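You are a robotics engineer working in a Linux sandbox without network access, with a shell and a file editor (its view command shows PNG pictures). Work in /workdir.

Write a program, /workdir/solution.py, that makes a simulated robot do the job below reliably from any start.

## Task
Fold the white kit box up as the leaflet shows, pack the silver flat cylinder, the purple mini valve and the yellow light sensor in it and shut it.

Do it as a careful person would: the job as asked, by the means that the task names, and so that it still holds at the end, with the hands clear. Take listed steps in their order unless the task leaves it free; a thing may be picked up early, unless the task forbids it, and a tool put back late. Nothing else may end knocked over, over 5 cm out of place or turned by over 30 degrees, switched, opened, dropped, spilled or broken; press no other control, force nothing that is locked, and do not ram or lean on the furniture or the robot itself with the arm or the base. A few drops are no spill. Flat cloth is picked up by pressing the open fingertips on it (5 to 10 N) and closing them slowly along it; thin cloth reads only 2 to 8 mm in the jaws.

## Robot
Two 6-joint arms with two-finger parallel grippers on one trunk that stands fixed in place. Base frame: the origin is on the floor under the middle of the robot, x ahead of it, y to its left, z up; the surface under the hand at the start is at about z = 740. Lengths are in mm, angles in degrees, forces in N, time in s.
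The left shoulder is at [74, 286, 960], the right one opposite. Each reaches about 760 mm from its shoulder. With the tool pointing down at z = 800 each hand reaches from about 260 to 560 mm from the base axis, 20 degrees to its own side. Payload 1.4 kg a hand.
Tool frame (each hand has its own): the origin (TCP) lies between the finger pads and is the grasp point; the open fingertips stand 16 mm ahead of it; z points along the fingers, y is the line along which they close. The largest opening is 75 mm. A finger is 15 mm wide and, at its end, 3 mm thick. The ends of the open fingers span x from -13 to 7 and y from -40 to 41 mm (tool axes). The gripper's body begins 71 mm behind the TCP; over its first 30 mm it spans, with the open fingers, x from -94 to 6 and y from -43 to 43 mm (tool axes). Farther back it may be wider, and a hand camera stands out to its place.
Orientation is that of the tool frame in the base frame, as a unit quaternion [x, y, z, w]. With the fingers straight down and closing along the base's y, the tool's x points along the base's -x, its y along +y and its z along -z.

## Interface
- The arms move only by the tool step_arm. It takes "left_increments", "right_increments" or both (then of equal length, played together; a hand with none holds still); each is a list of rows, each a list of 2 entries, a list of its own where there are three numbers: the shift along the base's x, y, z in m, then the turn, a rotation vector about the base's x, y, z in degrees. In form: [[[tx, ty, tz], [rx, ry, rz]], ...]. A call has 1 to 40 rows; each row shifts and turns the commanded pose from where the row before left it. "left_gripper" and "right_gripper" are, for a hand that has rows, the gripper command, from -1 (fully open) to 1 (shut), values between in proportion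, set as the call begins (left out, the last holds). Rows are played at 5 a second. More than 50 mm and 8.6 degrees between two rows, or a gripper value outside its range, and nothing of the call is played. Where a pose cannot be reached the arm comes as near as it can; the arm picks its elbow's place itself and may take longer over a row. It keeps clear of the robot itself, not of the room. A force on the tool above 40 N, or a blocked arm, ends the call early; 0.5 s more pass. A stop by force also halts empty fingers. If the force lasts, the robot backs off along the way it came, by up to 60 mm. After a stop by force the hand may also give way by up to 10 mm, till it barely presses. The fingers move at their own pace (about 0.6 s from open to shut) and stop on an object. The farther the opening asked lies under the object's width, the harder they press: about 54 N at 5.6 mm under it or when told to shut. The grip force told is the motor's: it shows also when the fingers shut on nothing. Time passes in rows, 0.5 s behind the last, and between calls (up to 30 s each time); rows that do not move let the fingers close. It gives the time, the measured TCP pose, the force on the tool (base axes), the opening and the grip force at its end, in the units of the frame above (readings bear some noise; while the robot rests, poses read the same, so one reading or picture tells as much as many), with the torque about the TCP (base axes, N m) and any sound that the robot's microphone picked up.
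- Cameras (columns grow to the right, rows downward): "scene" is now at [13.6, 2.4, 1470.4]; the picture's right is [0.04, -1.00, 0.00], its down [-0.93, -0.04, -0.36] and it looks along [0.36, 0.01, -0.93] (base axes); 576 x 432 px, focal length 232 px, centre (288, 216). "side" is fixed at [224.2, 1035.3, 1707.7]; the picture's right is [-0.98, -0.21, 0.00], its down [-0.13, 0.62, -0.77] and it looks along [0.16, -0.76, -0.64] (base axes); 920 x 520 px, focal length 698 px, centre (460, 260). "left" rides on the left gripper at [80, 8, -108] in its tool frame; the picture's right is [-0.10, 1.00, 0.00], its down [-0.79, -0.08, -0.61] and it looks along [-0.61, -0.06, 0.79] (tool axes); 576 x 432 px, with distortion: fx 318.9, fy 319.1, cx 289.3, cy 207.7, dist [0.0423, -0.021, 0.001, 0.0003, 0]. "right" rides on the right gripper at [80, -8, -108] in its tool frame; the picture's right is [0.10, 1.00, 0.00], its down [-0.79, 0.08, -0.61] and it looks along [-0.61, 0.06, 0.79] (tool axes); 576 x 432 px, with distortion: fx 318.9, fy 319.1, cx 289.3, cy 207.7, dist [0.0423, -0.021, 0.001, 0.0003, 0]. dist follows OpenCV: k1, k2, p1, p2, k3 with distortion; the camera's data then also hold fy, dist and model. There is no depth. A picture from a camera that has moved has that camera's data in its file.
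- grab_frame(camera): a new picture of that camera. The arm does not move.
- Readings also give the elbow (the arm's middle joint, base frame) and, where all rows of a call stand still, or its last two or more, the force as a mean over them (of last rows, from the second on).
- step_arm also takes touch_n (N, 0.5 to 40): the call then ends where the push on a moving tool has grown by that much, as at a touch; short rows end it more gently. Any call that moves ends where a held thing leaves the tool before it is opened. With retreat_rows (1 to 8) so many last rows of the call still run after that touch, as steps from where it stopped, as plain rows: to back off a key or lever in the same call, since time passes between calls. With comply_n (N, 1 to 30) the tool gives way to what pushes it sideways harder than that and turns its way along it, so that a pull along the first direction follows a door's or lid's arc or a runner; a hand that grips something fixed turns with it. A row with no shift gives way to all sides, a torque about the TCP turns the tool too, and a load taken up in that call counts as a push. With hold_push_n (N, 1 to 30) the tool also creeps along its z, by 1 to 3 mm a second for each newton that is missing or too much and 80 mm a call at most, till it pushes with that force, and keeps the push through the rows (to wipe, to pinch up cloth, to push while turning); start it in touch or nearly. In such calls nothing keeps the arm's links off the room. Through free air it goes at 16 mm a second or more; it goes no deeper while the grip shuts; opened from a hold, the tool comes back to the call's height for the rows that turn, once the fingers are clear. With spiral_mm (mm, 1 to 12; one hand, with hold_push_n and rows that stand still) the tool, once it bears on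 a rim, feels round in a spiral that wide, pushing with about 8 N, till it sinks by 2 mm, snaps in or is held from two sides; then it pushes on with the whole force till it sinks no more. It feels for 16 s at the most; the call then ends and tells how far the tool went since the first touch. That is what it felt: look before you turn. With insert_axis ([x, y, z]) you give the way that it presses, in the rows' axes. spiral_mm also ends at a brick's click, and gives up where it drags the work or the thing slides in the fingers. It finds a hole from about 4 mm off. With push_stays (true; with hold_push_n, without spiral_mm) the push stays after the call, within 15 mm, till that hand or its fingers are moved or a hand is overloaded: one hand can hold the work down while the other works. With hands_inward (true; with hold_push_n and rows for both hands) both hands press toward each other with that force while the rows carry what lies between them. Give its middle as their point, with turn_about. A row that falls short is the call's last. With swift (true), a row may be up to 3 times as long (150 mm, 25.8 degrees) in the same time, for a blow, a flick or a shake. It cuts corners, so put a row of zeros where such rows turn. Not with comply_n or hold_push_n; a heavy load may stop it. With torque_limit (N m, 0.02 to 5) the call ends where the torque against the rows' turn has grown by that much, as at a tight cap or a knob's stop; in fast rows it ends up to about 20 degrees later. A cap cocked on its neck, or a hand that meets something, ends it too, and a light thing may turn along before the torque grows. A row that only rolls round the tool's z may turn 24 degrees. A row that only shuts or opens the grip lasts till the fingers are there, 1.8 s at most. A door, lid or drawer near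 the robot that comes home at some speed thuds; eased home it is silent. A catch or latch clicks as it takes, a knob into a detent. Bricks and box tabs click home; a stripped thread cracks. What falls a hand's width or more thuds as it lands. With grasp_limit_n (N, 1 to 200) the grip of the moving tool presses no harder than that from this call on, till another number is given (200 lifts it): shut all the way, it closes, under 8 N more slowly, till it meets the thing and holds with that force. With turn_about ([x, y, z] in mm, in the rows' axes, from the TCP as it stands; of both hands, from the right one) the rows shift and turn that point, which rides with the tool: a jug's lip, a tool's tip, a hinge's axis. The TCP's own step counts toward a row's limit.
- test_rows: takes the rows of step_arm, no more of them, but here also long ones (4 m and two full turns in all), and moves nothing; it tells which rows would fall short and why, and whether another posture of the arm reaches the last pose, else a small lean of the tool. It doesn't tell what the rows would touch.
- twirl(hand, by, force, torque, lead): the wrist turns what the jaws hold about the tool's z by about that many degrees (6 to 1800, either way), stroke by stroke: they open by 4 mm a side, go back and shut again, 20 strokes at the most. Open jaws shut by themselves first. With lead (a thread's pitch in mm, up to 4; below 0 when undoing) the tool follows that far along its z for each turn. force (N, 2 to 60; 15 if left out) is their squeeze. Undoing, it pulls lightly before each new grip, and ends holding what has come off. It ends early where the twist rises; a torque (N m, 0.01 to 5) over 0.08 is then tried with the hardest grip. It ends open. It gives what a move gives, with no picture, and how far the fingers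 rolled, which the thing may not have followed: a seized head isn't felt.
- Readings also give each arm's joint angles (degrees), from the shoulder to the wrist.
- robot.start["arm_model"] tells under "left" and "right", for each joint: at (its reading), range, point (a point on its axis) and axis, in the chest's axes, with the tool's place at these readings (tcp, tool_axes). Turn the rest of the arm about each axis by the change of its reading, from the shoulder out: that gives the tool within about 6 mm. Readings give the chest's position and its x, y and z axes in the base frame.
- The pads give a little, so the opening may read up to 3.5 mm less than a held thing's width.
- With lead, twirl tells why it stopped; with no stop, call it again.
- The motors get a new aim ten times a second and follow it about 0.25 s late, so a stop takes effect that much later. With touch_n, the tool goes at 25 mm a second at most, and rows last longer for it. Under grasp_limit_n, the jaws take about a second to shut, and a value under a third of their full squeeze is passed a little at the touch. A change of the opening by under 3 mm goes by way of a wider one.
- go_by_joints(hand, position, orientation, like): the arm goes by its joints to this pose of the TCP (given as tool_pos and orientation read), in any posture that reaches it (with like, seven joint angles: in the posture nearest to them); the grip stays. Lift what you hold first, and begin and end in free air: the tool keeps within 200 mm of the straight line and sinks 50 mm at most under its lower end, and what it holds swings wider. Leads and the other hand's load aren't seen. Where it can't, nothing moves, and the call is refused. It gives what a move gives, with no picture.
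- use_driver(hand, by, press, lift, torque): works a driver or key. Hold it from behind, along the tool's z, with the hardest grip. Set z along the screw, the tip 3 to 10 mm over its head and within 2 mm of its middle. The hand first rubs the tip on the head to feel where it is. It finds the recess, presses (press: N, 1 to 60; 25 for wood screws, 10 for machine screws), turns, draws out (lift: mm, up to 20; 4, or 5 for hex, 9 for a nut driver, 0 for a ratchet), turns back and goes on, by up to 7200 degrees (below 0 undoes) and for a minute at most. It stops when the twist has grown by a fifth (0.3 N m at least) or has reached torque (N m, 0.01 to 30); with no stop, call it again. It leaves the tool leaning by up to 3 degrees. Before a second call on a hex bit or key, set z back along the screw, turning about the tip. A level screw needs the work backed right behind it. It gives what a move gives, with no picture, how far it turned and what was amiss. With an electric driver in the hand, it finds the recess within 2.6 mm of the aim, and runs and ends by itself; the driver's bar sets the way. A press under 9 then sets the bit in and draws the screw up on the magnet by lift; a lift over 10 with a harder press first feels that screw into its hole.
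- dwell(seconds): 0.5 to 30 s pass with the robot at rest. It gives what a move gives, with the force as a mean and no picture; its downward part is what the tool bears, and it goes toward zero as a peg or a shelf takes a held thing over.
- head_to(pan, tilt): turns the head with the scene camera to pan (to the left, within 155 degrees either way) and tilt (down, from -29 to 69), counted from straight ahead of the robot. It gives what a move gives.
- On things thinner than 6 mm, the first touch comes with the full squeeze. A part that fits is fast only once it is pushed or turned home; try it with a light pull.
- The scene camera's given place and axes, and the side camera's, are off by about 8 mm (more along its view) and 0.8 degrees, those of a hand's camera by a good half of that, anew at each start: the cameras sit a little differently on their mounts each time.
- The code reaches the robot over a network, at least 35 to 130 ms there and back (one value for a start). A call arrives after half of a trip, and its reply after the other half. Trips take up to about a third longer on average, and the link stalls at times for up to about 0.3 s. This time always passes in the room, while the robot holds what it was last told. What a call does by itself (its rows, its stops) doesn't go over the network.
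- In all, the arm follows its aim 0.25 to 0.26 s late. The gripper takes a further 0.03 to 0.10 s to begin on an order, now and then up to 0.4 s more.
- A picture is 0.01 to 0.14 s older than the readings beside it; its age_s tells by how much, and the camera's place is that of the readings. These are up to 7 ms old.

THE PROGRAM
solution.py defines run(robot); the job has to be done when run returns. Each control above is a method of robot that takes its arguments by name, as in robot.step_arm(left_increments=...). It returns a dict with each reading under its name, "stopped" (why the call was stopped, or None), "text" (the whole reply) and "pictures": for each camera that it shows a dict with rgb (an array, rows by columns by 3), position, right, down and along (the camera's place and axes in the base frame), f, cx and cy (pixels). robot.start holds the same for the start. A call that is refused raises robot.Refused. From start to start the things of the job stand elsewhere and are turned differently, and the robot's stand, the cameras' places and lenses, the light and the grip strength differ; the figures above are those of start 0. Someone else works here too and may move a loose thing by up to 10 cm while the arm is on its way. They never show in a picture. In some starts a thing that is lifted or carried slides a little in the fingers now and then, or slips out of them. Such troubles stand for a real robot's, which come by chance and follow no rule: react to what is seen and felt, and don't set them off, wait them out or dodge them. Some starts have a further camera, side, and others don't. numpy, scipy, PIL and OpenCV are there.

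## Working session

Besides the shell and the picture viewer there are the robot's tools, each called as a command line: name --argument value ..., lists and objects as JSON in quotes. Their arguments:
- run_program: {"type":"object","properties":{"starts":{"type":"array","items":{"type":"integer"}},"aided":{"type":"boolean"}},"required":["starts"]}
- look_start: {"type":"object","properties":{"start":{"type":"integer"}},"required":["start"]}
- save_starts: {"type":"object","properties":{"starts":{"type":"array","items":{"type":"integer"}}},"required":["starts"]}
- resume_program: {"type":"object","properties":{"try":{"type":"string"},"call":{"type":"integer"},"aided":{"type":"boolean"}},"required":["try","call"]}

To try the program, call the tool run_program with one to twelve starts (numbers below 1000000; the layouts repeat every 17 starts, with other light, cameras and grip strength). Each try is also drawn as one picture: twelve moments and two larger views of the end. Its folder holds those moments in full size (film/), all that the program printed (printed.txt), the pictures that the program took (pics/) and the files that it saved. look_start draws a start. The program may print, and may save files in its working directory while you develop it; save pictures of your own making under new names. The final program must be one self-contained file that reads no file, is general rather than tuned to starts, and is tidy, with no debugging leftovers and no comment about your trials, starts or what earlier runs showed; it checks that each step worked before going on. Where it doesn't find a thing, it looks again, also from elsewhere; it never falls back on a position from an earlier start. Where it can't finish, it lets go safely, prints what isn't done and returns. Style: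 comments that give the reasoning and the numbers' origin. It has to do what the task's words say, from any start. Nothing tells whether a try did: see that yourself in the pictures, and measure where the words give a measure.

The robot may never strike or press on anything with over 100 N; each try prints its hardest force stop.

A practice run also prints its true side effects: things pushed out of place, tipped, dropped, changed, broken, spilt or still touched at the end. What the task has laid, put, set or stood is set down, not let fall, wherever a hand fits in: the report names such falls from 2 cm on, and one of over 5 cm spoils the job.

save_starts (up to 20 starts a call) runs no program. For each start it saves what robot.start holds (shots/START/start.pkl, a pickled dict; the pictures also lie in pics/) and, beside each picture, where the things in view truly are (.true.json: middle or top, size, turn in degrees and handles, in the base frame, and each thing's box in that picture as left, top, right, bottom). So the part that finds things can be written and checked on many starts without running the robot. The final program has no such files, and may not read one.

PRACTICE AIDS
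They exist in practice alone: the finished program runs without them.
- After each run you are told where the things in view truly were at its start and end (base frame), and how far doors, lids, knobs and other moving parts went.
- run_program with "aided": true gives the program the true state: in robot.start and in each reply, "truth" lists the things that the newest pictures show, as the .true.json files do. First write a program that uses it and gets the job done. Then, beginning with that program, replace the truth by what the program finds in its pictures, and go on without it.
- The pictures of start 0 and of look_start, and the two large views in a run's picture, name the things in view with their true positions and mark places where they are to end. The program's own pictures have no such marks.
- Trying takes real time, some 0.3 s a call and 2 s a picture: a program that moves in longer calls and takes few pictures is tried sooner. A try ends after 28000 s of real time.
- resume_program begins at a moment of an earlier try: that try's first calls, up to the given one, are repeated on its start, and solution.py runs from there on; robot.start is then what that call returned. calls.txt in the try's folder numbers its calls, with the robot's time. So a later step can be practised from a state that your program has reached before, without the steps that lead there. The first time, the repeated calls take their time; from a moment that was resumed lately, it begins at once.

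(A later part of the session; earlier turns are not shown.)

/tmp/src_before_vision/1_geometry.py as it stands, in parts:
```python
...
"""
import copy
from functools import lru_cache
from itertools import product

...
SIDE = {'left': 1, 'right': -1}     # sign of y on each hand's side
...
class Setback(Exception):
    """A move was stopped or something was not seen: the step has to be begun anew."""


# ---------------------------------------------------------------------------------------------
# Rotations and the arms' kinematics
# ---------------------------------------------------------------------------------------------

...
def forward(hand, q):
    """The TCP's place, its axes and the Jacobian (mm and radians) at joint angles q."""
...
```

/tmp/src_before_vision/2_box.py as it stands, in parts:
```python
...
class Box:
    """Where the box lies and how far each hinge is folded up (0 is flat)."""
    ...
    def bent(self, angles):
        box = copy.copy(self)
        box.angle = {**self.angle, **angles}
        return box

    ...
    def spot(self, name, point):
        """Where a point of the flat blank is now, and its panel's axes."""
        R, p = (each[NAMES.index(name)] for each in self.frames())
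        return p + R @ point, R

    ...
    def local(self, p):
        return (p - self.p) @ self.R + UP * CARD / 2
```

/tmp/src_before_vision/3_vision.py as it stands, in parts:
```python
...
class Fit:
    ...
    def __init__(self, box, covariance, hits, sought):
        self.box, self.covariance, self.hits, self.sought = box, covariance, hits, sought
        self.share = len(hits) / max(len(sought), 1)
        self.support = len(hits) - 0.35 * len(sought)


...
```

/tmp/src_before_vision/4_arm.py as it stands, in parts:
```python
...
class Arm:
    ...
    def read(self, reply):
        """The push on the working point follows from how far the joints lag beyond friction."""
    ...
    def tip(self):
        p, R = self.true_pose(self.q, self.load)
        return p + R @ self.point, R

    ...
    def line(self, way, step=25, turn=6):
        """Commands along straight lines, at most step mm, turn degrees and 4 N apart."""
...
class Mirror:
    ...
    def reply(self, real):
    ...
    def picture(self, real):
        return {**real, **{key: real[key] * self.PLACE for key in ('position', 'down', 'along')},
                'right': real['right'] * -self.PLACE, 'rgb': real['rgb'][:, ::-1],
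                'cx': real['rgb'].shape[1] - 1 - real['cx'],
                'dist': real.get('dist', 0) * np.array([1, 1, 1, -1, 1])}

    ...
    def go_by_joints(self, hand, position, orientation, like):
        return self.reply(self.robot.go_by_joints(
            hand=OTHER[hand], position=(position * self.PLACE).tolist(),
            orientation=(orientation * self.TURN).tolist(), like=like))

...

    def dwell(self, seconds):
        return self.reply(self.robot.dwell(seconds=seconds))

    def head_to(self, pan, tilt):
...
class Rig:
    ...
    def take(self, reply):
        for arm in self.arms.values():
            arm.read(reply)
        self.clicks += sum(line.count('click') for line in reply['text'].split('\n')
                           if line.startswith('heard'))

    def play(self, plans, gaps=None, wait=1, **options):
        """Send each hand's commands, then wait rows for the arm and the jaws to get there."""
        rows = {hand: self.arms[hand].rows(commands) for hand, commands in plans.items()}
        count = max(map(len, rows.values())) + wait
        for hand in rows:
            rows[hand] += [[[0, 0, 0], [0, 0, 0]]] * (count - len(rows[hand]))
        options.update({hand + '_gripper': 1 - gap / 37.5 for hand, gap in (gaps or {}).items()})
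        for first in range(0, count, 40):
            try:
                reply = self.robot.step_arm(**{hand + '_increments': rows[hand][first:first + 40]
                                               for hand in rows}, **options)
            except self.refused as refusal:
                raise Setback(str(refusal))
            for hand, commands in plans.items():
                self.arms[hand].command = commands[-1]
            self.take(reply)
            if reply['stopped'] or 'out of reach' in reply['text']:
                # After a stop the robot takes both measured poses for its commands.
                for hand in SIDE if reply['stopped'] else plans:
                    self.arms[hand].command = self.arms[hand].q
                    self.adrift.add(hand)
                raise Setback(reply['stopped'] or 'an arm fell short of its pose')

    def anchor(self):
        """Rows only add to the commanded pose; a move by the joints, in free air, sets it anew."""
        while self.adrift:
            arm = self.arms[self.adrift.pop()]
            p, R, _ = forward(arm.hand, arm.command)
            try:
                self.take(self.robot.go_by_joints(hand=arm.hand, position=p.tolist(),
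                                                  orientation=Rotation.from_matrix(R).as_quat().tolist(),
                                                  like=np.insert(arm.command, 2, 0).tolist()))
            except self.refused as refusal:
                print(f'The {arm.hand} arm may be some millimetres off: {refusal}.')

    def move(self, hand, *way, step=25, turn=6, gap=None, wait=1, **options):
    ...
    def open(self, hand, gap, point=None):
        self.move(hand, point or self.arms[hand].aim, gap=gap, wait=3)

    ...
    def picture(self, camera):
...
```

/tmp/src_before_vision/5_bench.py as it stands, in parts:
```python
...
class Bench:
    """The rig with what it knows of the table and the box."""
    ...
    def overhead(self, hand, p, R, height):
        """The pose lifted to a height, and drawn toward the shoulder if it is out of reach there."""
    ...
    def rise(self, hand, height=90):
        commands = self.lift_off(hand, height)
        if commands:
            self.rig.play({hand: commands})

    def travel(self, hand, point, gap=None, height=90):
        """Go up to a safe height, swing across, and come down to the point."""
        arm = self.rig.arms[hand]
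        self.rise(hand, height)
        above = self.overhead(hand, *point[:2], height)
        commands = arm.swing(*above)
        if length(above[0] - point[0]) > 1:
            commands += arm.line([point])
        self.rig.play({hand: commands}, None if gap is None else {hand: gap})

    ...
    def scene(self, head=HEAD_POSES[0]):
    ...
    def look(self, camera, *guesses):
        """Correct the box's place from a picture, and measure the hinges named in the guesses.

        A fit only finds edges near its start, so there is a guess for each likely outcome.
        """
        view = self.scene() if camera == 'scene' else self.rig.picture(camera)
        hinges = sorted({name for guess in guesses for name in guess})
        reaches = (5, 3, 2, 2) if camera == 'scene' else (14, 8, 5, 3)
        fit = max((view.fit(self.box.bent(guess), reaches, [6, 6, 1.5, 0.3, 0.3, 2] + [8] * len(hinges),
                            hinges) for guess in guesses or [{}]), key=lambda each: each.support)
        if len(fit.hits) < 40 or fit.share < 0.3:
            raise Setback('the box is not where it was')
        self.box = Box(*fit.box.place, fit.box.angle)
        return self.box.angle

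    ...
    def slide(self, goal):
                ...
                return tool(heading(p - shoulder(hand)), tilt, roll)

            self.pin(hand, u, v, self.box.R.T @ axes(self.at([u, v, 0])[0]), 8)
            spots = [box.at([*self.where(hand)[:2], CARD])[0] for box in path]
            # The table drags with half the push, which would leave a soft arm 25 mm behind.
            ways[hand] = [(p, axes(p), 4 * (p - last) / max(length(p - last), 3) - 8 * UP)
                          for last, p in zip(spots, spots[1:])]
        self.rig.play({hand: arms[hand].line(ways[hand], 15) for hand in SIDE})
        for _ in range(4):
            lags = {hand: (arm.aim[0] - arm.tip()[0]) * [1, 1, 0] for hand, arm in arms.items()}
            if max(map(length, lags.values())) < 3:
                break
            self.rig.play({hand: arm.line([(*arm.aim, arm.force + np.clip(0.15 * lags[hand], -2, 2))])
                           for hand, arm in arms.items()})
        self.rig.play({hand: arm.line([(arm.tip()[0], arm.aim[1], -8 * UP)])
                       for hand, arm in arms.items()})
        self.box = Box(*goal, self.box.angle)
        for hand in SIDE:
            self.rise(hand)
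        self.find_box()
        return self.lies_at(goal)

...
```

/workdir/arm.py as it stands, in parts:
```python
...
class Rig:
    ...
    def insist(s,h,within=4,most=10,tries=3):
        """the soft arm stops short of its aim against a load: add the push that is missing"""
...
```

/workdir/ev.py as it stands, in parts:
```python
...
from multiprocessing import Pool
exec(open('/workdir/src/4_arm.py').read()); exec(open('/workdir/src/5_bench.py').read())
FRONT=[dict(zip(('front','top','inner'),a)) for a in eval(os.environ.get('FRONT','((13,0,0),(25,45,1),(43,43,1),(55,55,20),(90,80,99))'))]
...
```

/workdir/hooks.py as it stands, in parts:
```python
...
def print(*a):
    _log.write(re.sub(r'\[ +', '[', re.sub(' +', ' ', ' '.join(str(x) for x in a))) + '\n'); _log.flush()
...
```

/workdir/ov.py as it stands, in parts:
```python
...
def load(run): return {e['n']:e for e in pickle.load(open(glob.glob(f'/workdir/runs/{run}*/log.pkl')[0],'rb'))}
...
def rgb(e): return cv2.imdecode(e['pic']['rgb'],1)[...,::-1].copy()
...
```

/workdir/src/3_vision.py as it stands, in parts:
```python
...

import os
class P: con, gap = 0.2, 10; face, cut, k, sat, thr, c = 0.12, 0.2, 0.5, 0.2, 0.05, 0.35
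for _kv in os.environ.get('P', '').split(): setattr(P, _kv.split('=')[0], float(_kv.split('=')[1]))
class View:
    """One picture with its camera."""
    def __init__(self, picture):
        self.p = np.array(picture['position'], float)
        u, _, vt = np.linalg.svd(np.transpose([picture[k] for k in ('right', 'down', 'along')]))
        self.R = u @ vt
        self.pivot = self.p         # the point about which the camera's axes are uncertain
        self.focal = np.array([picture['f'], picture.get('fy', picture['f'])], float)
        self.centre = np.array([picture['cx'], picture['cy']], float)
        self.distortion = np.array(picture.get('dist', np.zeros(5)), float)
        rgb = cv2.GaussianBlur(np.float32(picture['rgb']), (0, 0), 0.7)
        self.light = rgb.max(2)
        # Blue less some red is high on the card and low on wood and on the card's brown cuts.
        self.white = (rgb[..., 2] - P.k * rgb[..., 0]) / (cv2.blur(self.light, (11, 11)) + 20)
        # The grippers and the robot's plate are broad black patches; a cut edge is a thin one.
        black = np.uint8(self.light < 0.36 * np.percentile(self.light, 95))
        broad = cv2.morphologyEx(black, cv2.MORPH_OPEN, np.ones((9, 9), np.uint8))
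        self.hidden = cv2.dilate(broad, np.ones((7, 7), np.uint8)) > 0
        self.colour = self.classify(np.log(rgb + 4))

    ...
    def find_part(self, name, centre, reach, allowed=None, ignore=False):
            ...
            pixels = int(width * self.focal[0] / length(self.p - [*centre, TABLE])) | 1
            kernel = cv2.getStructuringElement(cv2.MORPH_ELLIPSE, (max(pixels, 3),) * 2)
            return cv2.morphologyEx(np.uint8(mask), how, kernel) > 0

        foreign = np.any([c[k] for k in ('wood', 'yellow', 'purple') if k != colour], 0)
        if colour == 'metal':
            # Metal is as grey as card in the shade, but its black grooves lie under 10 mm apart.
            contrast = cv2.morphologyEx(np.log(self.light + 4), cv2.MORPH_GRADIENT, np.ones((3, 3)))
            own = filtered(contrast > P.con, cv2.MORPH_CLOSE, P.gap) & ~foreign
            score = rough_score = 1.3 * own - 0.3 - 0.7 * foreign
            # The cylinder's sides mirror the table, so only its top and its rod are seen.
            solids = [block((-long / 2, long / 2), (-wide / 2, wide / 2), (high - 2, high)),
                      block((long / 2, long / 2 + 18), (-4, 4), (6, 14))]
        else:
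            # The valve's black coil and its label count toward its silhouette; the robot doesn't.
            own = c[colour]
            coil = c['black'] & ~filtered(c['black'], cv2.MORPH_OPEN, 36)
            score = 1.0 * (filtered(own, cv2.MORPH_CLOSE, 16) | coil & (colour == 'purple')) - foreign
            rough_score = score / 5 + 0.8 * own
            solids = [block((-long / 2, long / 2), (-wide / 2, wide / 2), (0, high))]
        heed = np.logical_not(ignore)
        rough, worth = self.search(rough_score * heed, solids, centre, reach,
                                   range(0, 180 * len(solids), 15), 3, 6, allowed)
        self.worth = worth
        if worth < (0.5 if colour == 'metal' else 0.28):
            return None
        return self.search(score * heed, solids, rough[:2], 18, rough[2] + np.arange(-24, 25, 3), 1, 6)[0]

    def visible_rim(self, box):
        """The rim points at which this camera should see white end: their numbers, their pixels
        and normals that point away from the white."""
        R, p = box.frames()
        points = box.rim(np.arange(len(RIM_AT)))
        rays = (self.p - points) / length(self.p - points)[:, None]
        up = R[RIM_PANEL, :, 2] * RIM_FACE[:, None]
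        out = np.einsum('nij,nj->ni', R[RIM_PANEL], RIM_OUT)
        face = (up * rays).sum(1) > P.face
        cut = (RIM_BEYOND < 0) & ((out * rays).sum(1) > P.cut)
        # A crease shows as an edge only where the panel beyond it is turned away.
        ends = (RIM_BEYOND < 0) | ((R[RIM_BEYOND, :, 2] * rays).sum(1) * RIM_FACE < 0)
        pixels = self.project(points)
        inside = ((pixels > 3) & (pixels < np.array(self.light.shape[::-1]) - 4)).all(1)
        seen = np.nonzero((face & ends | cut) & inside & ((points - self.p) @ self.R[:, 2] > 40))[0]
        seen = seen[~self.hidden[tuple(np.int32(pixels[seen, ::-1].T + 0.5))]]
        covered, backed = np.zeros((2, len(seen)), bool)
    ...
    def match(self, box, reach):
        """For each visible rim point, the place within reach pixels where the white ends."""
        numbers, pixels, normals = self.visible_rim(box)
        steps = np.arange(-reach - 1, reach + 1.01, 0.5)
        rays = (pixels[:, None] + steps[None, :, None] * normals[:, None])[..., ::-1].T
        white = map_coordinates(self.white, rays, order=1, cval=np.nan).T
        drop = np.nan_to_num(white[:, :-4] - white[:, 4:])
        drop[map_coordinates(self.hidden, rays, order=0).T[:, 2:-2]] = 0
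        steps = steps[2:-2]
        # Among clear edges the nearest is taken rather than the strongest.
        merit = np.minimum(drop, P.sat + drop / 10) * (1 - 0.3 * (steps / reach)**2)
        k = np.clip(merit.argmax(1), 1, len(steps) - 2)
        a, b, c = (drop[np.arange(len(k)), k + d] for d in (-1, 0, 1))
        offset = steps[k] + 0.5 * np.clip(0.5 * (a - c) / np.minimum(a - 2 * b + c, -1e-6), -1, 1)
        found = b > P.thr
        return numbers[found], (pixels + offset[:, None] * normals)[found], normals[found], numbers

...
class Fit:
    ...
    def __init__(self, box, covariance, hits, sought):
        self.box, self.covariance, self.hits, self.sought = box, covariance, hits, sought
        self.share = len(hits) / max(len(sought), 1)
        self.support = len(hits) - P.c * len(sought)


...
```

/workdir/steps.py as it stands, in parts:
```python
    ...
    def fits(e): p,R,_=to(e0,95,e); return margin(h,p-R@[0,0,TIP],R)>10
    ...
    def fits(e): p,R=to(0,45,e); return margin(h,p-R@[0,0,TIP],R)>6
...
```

```bash
cd /workdir; awk '/^STEP 15 /{on=1} /^STEP 19 /{on=0} on' runs/062_start9/log.txt | cut -c1-170; awk '/^STEP 7 /{on=1} /^STEP 8 /{on=0} on' runs/062_start9/log.txt | cut -c1-170 | tail -14
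```

```text
STEP 15 roll_front call 343
 344 roll_front/travel:1692 r[-12 -139 108] e[-2 -1 -3] F[0 0 1] g55 
 345 roll_front:1693 r[-13 -137 74] e[-3 -1 -3] F[0 0 0] g55 
 346 roll_front:1694 r[-14 -48 70] e[-4 -2 -5] F[0 1 0] g55 inner=3 top=63 front=87
 347 roll_front:1695 r[-15 -41 45] e[-5 -2 -4] F[0 -1 -3] g55 top=93 inner=9 front=89 side-=90 side+=90
 348 roll_front:1699 r[-15 -84 31] e[-5 1 -4] F[0 0 -3] g44 top=98 inner=24 front_ear-=90 front_ear+=91
 349 roll_front:1699 r[-14 -82 7] e[-4 3 -13] F[0 -1 -3] g30 inner=56
 350 roll_front:1699 r[-14 -82 3] e[-4 3 -7] F[0 -1 -5] g30 
 351 roll_front:1702 r[-13 -82 4] e[-3 3 -6] F[0 -1 3] g8 inner=107 top=73
 352 roll_front:1703 r[-14 -88 9] e[-4 0 -3] F[0 0 3] g30 inner=101 top=78
 353 roll_front:1711 r[-13 -79 23] e[-3 1 -1] F[0 0 2] g20 
 354 roll_front:1712 r[-10 -79 24] e[0 1 0] F[0 0 4] g20 
 355 roll_front:1713 r[-10 -76 24] e[0 4 0] F[1 -1 6] g9 top=80
 356 roll_front:1715 r[-10 -77 24] e[0 3 10] F[0 0 -19] g9 NOTE ['heard: click, click']
 357 roll_front:1716 r[-9 -76 25] e[1 0 1] F[0 0 2] g9 
 358 roll_front:1719 r[-9 -76 24] e[1 0 0] F[0 0 5] g24 inner=99
 359 roll_front/rise:1720 r[-13 -78 97] e[-3 -1 -3] F[0 0 4] g24 
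DONE 15 roll_front
STEP 16 shift_tray call 359
 360 shift_tray/travel:1730 l[-1 64 98] e[-3 0 -2] F[0 1 2] g0 
 361 shift_tray/travel:1730 l[0 251 128] e[0 1 -2] F[0 0 1] g0 
 362 shift_tray/travel:1732 r[-13 -78 81] e[-3 0 -4] F[0 0 2] g30 
 363 LOOK right d [-1.1 1.4 -0.3] err [-3.1 -1.3 -0.8] 115/164 
 364 shift_tray:1734 r[-13 -79 23] e[-3 -1 -3] F[0 0 2] g30 
 365 shift_tray:1735 r[-14 -80 22] e[-4 -2 -4] F[0 0 -2] g9 box=(371,-74,3,1)
 366 shift_tray:1738 r[-13 -79 23] e[-3 -1 -3] F[0 0 2] g9 box=(408,-100,17,3)
 367 shift_tray:1739 r[-12 -79 24] e[-2 -1 -2] F[0 0 4] g9 box=(408,-99,17,4)
 368 shift_tray:1739 r[-9 -79 26] e[1 -1 0] F[0 0 4] g9 box=(411,-99,17,5,'tilt',1)
 369 shift_tray:1740 r[-9 -79 26] e[1 -1 0] F[0 0 3] g30 box=(411,-99,17,2)
 370 shift_tray:1741 r[-13 -78 81] e[-3 0 -4] F[0 0 4] g30 
 371 LOOK right d [5.8 1.8 0.2] err [-1.2 -2.2 -0.8] 90/135 
DONE 16 shift_tray
STEP 17 loosen_lid call 371
 372 loosen_lid/pin_for_lid:1756 r[-19 -78 87] e[-3 0 -3] F[0 0 4] g30 
 373 loosen_lid/pin_for_lid:1756 r[-3 -16 86] e[-3 -1 -4] F[0 0 2] g0 
 374 loosen_lid/pin_for_lid:1756 r[-6 -15 9] e[-6 0 -5] F[0 -1 4] g0 
 375 loosen_lid/pin_for_lid:1756 r[-3 -14 10] e[-3 1 -4] F[-1 -1 4] g0 
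 376 loosen_lid/pin_for_lid:1756 r[1 -15 14] e[1 0 0] F[0 0 3] g0 
 377 loosen_lid/pin_for_lid:1756 r[2 -13 5] e[2 2 2] F[0 -1 -20] g0 box=(411,-99,17,1)
 378 loosen_lid/travel:1768 l[28 334 91] e[-2 -1 1] F[0 1 1] g24 
 379 LOOK left d [0.6 1.3 0.6] err [-0.6 -0.9 -0.3] 85/165 
 380 loosen_lid:1770 l[26 335 20] e[-4 0 -2] F[0 0 0] g24 
 381 loosen_lid:1771 l[32 334 22] e[2 -1 0] F[0 1 1] g24 
 382 loosen_lid:1771 l[31 334 23] e[1 -1 1] F[0 2 1] g24 
 383 loosen_lid:1772 l[30 333 2] e[0 2 0] F[0 -1 -3] g24 
 384 loosen_lid:1773 l[31 322 3] e[1 -1 1] F[0 -5 -1] g24 
 385 loosen_lid:1775 l[32 322 23] e[1 0 0] F[0 -5 0] g24 lid=3
 386 loosen_lid:1776 l[31 280 130] e[0 -2 3] F[0 -3 -2] g24 flap=4 back=11
 387 loosen_lid:1777 l[32 317 49] e[0 1 -3] F[0 -2 1] g24 flap=2 back=1
 388 loosen_lid:1779 l[31 346 101] e[1 1 1] F[-1 -2 -2] g24 
 390 LOOK left d [1.5 -0.2 -0.1] err [0.9 -1.1 -0.4] lid=3(None) 68/143 
FAILED 17 loosen_lid
STEP 17 loosen_lid call 390
 391 loosen_lid/travel:1768 l[28 336 88] e[-2 1 -2] F[0 -1 -1] g24 
 392 LOOK left d [0.1 -6.3 -1.9] err [1. -7.3 -2.3] 49/134 
 393 loosen_lid:1770 l[29 336 20] e[-1 1 -2] F[0 0 0] g24 
 394 loosen_lid:1771 l[31 334 22] e[1 -1 0] F[0 0 0] g24 
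 395 loosen_lid:1772 l[32 332 3] e[2 1 1] F[0 -1 -3] g24 
 396 loosen_lid:1773 l[29 313 6] e[-1 -10 4] F[0 -1 1] g24 lid=6
 397 loosen_lid:1775 l[27 306 28] e[-2 -11 5] F[0 0 1] g24 lid=11
 398 loosen_lid:1776 l[29 270 128] e[0 -7 0] F[-1 0 0] g24 lid=25
 399 loosen_lid:1777 l[24 307 50] e[-5 -5 -1] F[0 0 1] g24 lid=13
 400 loosen_lid:1779 l[30 346 100] e[0 1 0] F[-1 -2 -1] g24 
 402 LOOK left d [0. 3.9 1.2] err [1. -3.4 -1.1] lid=13(None) 75/137 
DONE 17 loosen_lid
STEP 18 raise_lid call 402
 403 raise_lid/travel:1804 l[21 347 29] e[-4 2 -3] F[0 0 1] g40 
 404 raise_lid:1805 l[20 323 24] e[-5 18 -9] F[0 -7 -3] g40 lid=6
 405 raise_lid:1806 l[20 272 135] e[-5 13 -1] F[1 -6 -3] g40 flap=7
 406 raise_lid:1808 l[21 266 141] e[-4 10 7] F[1 -8 -8] g0 box=(411,-100,17,1)
 407 raise_lid:1810 l[24 185 198] e[-1 2 1] F[0 0 0] g0 lid=13
 408 raise_lid:1811 l[25 33 215] e[0 3 6] F[0 1 1] g0 
 409 raise_lid:1813 l[24 221 172] e[-1 2 -1] F[0 0 0] g0 box=(411,-99,17,1) flap=1
 410 raise_lid:1814 l[23 220 173] e[-2 1 -1] F[0 0 1] g30 
 411 raise_lid:1815 l[24 267 209] e[-1 0 -1] F[0 1 1] g30 
 413 LOOK scene d [-2.1 1.8 0.5] err [-1.1 -1.6 -0.6] back=0(0) flap=1(1) lid=13(None) 244/434 
FAILED 18 raise_lid
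STEP 18 raise_lid call 413
 414 raise_lid/travel:1804 l[22 347 31] e[-3 1 -3] F[0 0 0] g40 
 415 raise_lid:1805 l[22 307 34] e[-3 1 1] F[0 -1 -1] g40 
 416 raise_lid:1806 l[25 260 134] e[0 1 -2] F[-1 0 0] g40 box=(412,-99,17,1) lid=36
 417 raise_lid:1808 l[22 259 131] e[-3 3 -3] F[0 0 0] g2 flap=-2
 418 raise_lid:1810 l[21 194 186] e[-4 12 -11] F[0 0 3] g2 flap=-13 lid=43
 419 raise_lid:1811 l[23 44 210] e[-2 14 1] F[0 0 2] g2 box=(412,-99,16,1) flap=-47 back=70
 420 raise_lid:1813 l[22 221 174] e[-3 1 1] F[0 0 1] g2 box=(412,-99,17,1) flap=-21 lid=26
 421 raise_lid:1814 l[23 222 176] e[-2 2 3] F[0 -1 -1] g30 
 422 raise_lid:1815 l[23 267 209] e[-2 1 -1] F[0 1 1] g30 back=26
 424 LOOK scene d [0.1 -1.4 -0.5] err [-2. -2.9 -1.1] back=26(26) flap=-20(-20) lid=26(None) 242/446 
DONE 18 raise_lid
 206 LOOK right d [0.1 -0.6 -0.1] err [-0.9 -1.4 -0.1] side+=11(11) 251/279 
 207 fold_side:1560 r[148 -47 20] e[-1 -2 -2] F[0 0 1] g56 
 208 fold_side:1561 r[148 -47 20] e[-1 -2 -2] F[-1 0 1] g56 
 209 fold_side:1561 r[151 -46 23] e[2 -1 1] F[0 1 -2] g56 
 210 fold_side:1561 r[149 -46 21] e[0 -1 -1] F[0 0 0] g56 
 211 fold_side:1563 r[147 -46 1] e[-1 -1 0] F[-1 0 1] g56 
 212 fold_side:1564 r[138 -46 2] e[0 -1 0] F[-6 0 1] g56 
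 213 fold_side:1565 r[137 -47 5] e[-1 -2 -3] F[-5 0 1] g56 side+=14
 214 fold_side:1567 r[92 -47 42] e[-1 -2 0] F[-4 1 0] g56 side+=91
 215 fold_side:1568 r[63 -47 28] e[2 -2 3] F[-5 0 -9] g56 side+=140 front_ear+=-9 front=0 back_ear+=-9
 217 fold_side:1570 r[108 -45 44] e[-1 0 -1] F[-1 0 1] g56 box=(370,-72,3,1) side+=87 front_ear+=-12 back_ear+=-12
 218 fold_side/rise:1571 r[110 -45 85] e[1 0 0] F[0 0 0] g56 
 220 LOOK right d [0.7 -1.8 -0.2] err [-0.2 -2.2 -0.3] side+=87(87) 159/198 
DONE 7 fold_side[1]
```

```bash
cd /workdir; cp -r src /tmp/src_ctx3; python3 - <<'EOF'
import re
def sub(path, pairs):
    s=open(path).read()
    for a,b in pairs:
        assert s.count(a)==1, (path, a, s.count(a))
        s=s.replace(a,b)
    open(path,'w').write(s)
sub('src/3_vision.py', [
("""import os
class P: con, gap = 0.2, 10; face, cut, k, sat, thr, c = 0.12, 0.2, 0.5, 0.2, 0.05, 0.35
for _kv in os.environ.get('P', '').split(): setattr(P, _kv.split('=')[0], float(_kv.split('=')[1]))
""",""),
("rgb[..., 2] - P.k * rgb[..., 0]","rgb[..., 2] - rgb[..., 0] / 2"),
("contrast > P.con, cv2.MORPH_CLOSE, P.gap","contrast > 0.2, cv2.MORPH_CLOSE, 10"),
("""        self.worth = worth
        if worth < (0.5 if colour == 'metal' else 0.28):
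            return None
""","""        # Stripes alone are worth up to 0.75 on the valve's label or among the box's walls.
        if worth < (0.28 if colour != 'metal' else 0.8 if reach > 50 else 0.55):
            return None
"""),
("> P.face","> 0.12"),("> P.cut","> 0.2"),("P.sat + drop","0.2 + drop"),("b > P.thr","b > 0.05"),("P.c * len","0.35 * len"),
])
sub('src/1_geometry.py', [
('''    """A move was stopped or something was not seen: the step has to be begun anew."""
''','''    """A move was stopped or something was not seen: the step has to be begun anew."""


class Slip(Setback):
    """A move was stopped because something left the jaws."""
'''),
("import copy\n","import copy\nfrom contextlib import suppress\n"),
])
sub('src/4_arm.py', [
("""                raise Setback(reply['stopped'] or 'an arm fell short of its pose')
""","""                reason = reply['stopped'] or 'an arm fell short of its pose'
                raise (Slip if 'left the tool' in reason else Setback)(reason)
"""),
('''    def anchor(self):
        """Rows only add to the commanded pose; a move by the joints, in free air, sets it anew."""
        while self.adrift:
            arm = self.arms[self.adrift.pop()]
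            p, R, _ = forward(arm.hand, arm.command)
            try:
                self.take(self.robot.go_by_joints(hand=arm.hand, position=p.tolist(),
                                                  orientation=Rotation.from_matrix(R).as_quat().tolist(),
                                                  like=np.insert(arm.command, 2, 0).tolist()))
            except self.refused as refusal:
                print(f'The {arm.hand} arm may be some millimetres off: {refusal}.')
''','''    def anchor(self, hand):
        """Rows only add to the commanded pose; a move by the joints, in free air, sets it anew."""
        if hand in self.adrift:
            command = self.arms[hand].command
            p, R, _ = forward(hand, command)
            with suppress(self.refused):
                self.take(self.robot.go_by_joints(
                    hand=hand, position=p.tolist(), like=np.insert(command, 2, 0).tolist(),
                    orientation=Rotation.from_matrix(R).as_quat().tolist()))
                self.adrift.remove(hand)
'''),
('''    def dwell(self, seconds):
        self.take(self.robot.dwell(seconds=seconds))
''','''    def insist(self, *hands, rounds=3):
        """Push harder, by the arms' 0.15 N a millimetre, while the work holds them back sideways.

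        Returns the push that was added for the first hand.
        """
        arms = {hand: self.arms[hand] for hand in hands}
        before = arms[hands[0]].force
        for _ in range(rounds):
            lags = {hand: (arm.aim[0] - arm.tip()[0]) * [1, 1, 0] for hand, arm in arms.items()}
            if max(map(length, lags.values())) < 4:
                break
            self.play({hand: arm.line([(*arm.aim, arm.force + np.clip(0.15 * lags[hand], -2, 2))])
                       for hand, arm in arms.items()})
        return arms[hands[0]].force - before

    def dwell(self, seconds):
        self.take(self.robot.dwell(seconds=seconds))
'''),
])
sub('src/5_bench.py', [
("""        self.rise(hand, height)
        above = self.overhead(hand, *point[:2], height)
""","""        self.rise(hand, height)
        self.rig.anchor(hand)
        above = self.overhead(hand, *point[:2], height)
"""),
("""        for _ in range(4):
            lags = {hand: (arm.aim[0] - arm.tip()[0]) * [1, 1, 0] for hand, arm in arms.items()}
            if max(map(length, lags.values())) < 3:
                break
            self.rig.play({hand: arm.line([(*arm.aim, arm.force + np.clip(0.15 * lags[hand], -2, 2))])
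                           for hand, arm in arms.items()})
""","""        self.rig.insist(*SIDE, rounds=4)
"""),
("""        A fit only finds edges near its start, so there is a guess for each likely outcome.
        \"\"\"
        view = self.scene() if camera == 'scene' else self.rig.picture(camera)
        hinges = sorted({name for guess in guesses for name in guess})
        reaches = (5, 3, 2, 2) if camera == 'scene' else (14, 8, 5, 3)
        fit = max((view.fit(self.box.bent(guess), reaches, [6, 6, 1.5, 0.3, 0.3, 2] + [8] * len(hinges),
                            hinges) for guess in guesses or [{}]), key=lambda each: each.support)
""","""        A fit only finds edges near its start, so the guesses list angles to start from.
        \"\"\"
        view = self.scene() if camera == 'scene' else self.rig.picture(camera)
        hinges = sorted({name for guess in guesses for name in guess})
        starts = [dict(zip(guess, angles)) for guess in guesses or [{}]
                  for angles in product(*map(np.atleast_1d, guess.values()))]
        reaches = (5, 3, 2, 2) if camera == 'scene' else (14, 8, 5, 3)
        doubt = [6, 6, 1.5, 0.3, 0.3, 2] + [8] * len(hinges)
        fit = max((view.fit(self.box.bent(start), reaches, doubt, hinges) for start in starts),
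                  key=lambda each: each.support)
"""),
])
EOF
cat > t6.py <<'EOF'
from ov import *
exec(open('/workdir/src/4_arm.py').read()); exec(open('/workdir/src/5_bench.py').read())
L=load('062_start9')
def go(n,g,base):
    e=L[n]; v=view(e); b=Bench.__new__(Bench); b.box=Box(*e['box'][0],{**e['box'][1],**base}); b.scene=lambda:v
    class R: picture=staticmethod(lambda cam:v)
    b.rig=R; fits=[]; real=View.fit
    def fit(*a,**k): fits.append(real(v,*a,**k)); return fits[-1]
    v.fit=fit; t=time.time(); b.look(e['cam'],g); T=e['truth']
    print(n,e['cam'],(b.box.place-T['box'][:3]),{k:T.get(k) for k in g},'edge',b.box.local(b.box.spot('flap',[0,323.5,0])[0])[1:],'%.1fs'%(time.time()-t))
    for f in sorted(fits,key=lambda f:-f.support)[:4]: print('      ',[round(f.box.angle[k]) for k in g],len(f.hits),len(f.sought),round(f.support),f.box.place-T['box'][:3])
for n in (379,390,392,402): go(n,{'back':0,'lid':(0,4,8,13),'flap':0},{})
go(413,{'back':(0,20,30,40),'lid':(10,24),'flap':-17},{})
go(424,{'back':(0,20,30,40),'lid':(10,24),'flap':-17},{})
go(435,{'back':26,'lid':(24,12),'flap':-17,'wing+':range(0,100,22)},{})
go(449,{'back':26,'lid':(24,12),'flap':-17,'wing-':range(0,100,22)},{})
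go(464,{'back':(15,25,35),'lid':(24,12),'flap':(52,)},{})
go(464,{'back':(15,25,35),'lid':(24,12),'flap':(52,20,-17)},{})
EOF
export OMP_NUM_THREADS=1; python3 t6.py
```

```text
379 left [-0.5 -0.9 -0.3] {'back': 0, 'lid': None, 'flap': 0} edge [323.4   2.2] 0.1s
       [3, -3, 0] 139 175 78 [-0.5 -0.9 -0.3]
       [3, -3, 0] 138 175 77 [-0.5 -0.9 -0.3]
       [2, -3, -1] 137 175 76 [-0.4 -1.1 -0.3]
       [-2, 16, 1] 78 168 19 [-4.5  2.4 -2.1]
390 left [ 0.9 -1.1 -0.4] {'back': 0, 'lid': None, 'flap': 1} edge [322.3  24.4] 0.1s
       [3, 4, 0] 125 156 70 [ 0.9 -1.1 -0.4]
       [3, 4, 0] 125 156 70 [ 0.9 -1.1 -0.5]
       [3, 4, 0] 125 156 70 [ 0.9 -1.1 -0.5]
       [2, 4, 0] 125 156 70 [ 0.9 -1.2 -0.5]
392 left [-0.3 -2.2 -0.7] {'back': 0, 'lid': None, 'flap': 1} edge [322.4  23.4] 0.1s
       [2, 4, 0] 119 152 66 [-0.3 -2.2 -0.7]
       [2, 5, -1] 119 152 66 [-0.4 -2.2 -0.8]
       [2, 4, 0] 118 152 65 [-0.3 -2.1 -0.7]
       [2, 4, -1] 117 152 64 [-0.4 -2.2 -0.8]
402 left [ 1.3 -3.1 -0.8] {'back': 0, 'lid': None, 'flap': 1} edge [322.1  25.4] 0.1s
       [1, 6, -2] 125 153 71 [ 1.3 -3.1 -0.8]
       [1, 6, -2] 125 153 71 [ 1.4 -3.2 -0.8]
       [1, 6, -2] 125 153 71 [ 1.4 -3.2 -0.9]
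       [1, 6, -2] 125 153 71 [ 1.5 -3.4 -0.9]
413 scene [-0.7 -1.4 -0.5] {'back': 0, 'lid': None, 'flap': 1} edge [319.2  40.9] 0.3s
       [0, 13, -8] 327 448 170 [-0.7 -1.4 -0.5]
       [-1, 15, -9] 327 448 170 [-0.8 -1.3 -0.5]
       [3, 11, -7] 326 448 169 [-0.7 -1.5 -0.4]
       [3, 17, -14] 274 450 116 [-0.2 -1.5  0. ]
424 scene [-1.3 -1.3 -0.5] {'back': 26, 'lid': None, 'flap': -20} edge [264.7 155.5] 0.3s
       [28, 18, -17] 339 447 183 [-1.3 -1.3 -0.5]
       [27, 20, -18] 332 447 176 [-1.2 -1.6 -0.6]
       [25, 22, -18] 332 447 176 [-1.2 -1.8 -0.7]
       [27, 19, -17] 332 447 176 [-1.3 -1.5 -0.6]
435 scene [-0.8 -0.4  0.6] {'back': 27, 'lid': None, 'flap': -20, 'wing+': None} edge [262.3 157.7] 0.4s
       [26, 21, -15, 91] 331 448 174 [-0.8 -0.4  0.6]
       [27, 21, -16, 92] 329 448 172 [-0.9 -0.4  0.5]
       [25, 23, -16, 91] 328 448 171 [-0.8 -0.5  0.5]
       [26, 22, -17, 92] 327 448 170 [-0.9 -0.5  0.5]
449 scene [-0.4 -1.1  0.4] {'back': 26, 'lid': None, 'flap': -20, 'wing-': None} edge [277.9 138.3] 0.4s
       [23, 18, -17, 90] 347 499 172 [-0.4 -1.1  0.4]
       [24, 17, -16, 90] 345 499 170 [-0.5 -1.1  0.5]
       [23, 19, -15, 90] 320 464 158 [-0.5 -1.1  0.5]
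       [23, 18, -16, 59] 273 392 136 [-0.5 -1.1  0.4]
464 scene [-1.1 -1.4 -0.1] {'back': 18, 'lid': 21, 'flap': None} edge [245.9 150.9] 0.2s
       [16, 22, 54] 348 496 174 [-1.1 -1.4 -0.1]
       [17, 22, 54] 346 496 172 [-1.1 -1.4 -0.1]
       [18, 20, 55] 346 496 172 [-1.1 -1.4 -0. ]
       [15, 23, 54] 345 497 171 [-1.  -1.5 -0.2]
464 scene [-1.1 -1.4 -0.1] {'back': 18, 'lid': 21, 'flap': None} edge [245.9 150.9] 0.5s
       [16, 22, 54] 348 496 174 [-1.1 -1.4 -0.1]
       [17, 22, 54] 346 496 172 [-1.1 -1.4 -0.1]
       [18, 20, 55] 346 496 172 [-1.1 -1.4 -0. ]
       [15, 23, 54] 345 497 171 [-1.  -1.5 -0.2]
```

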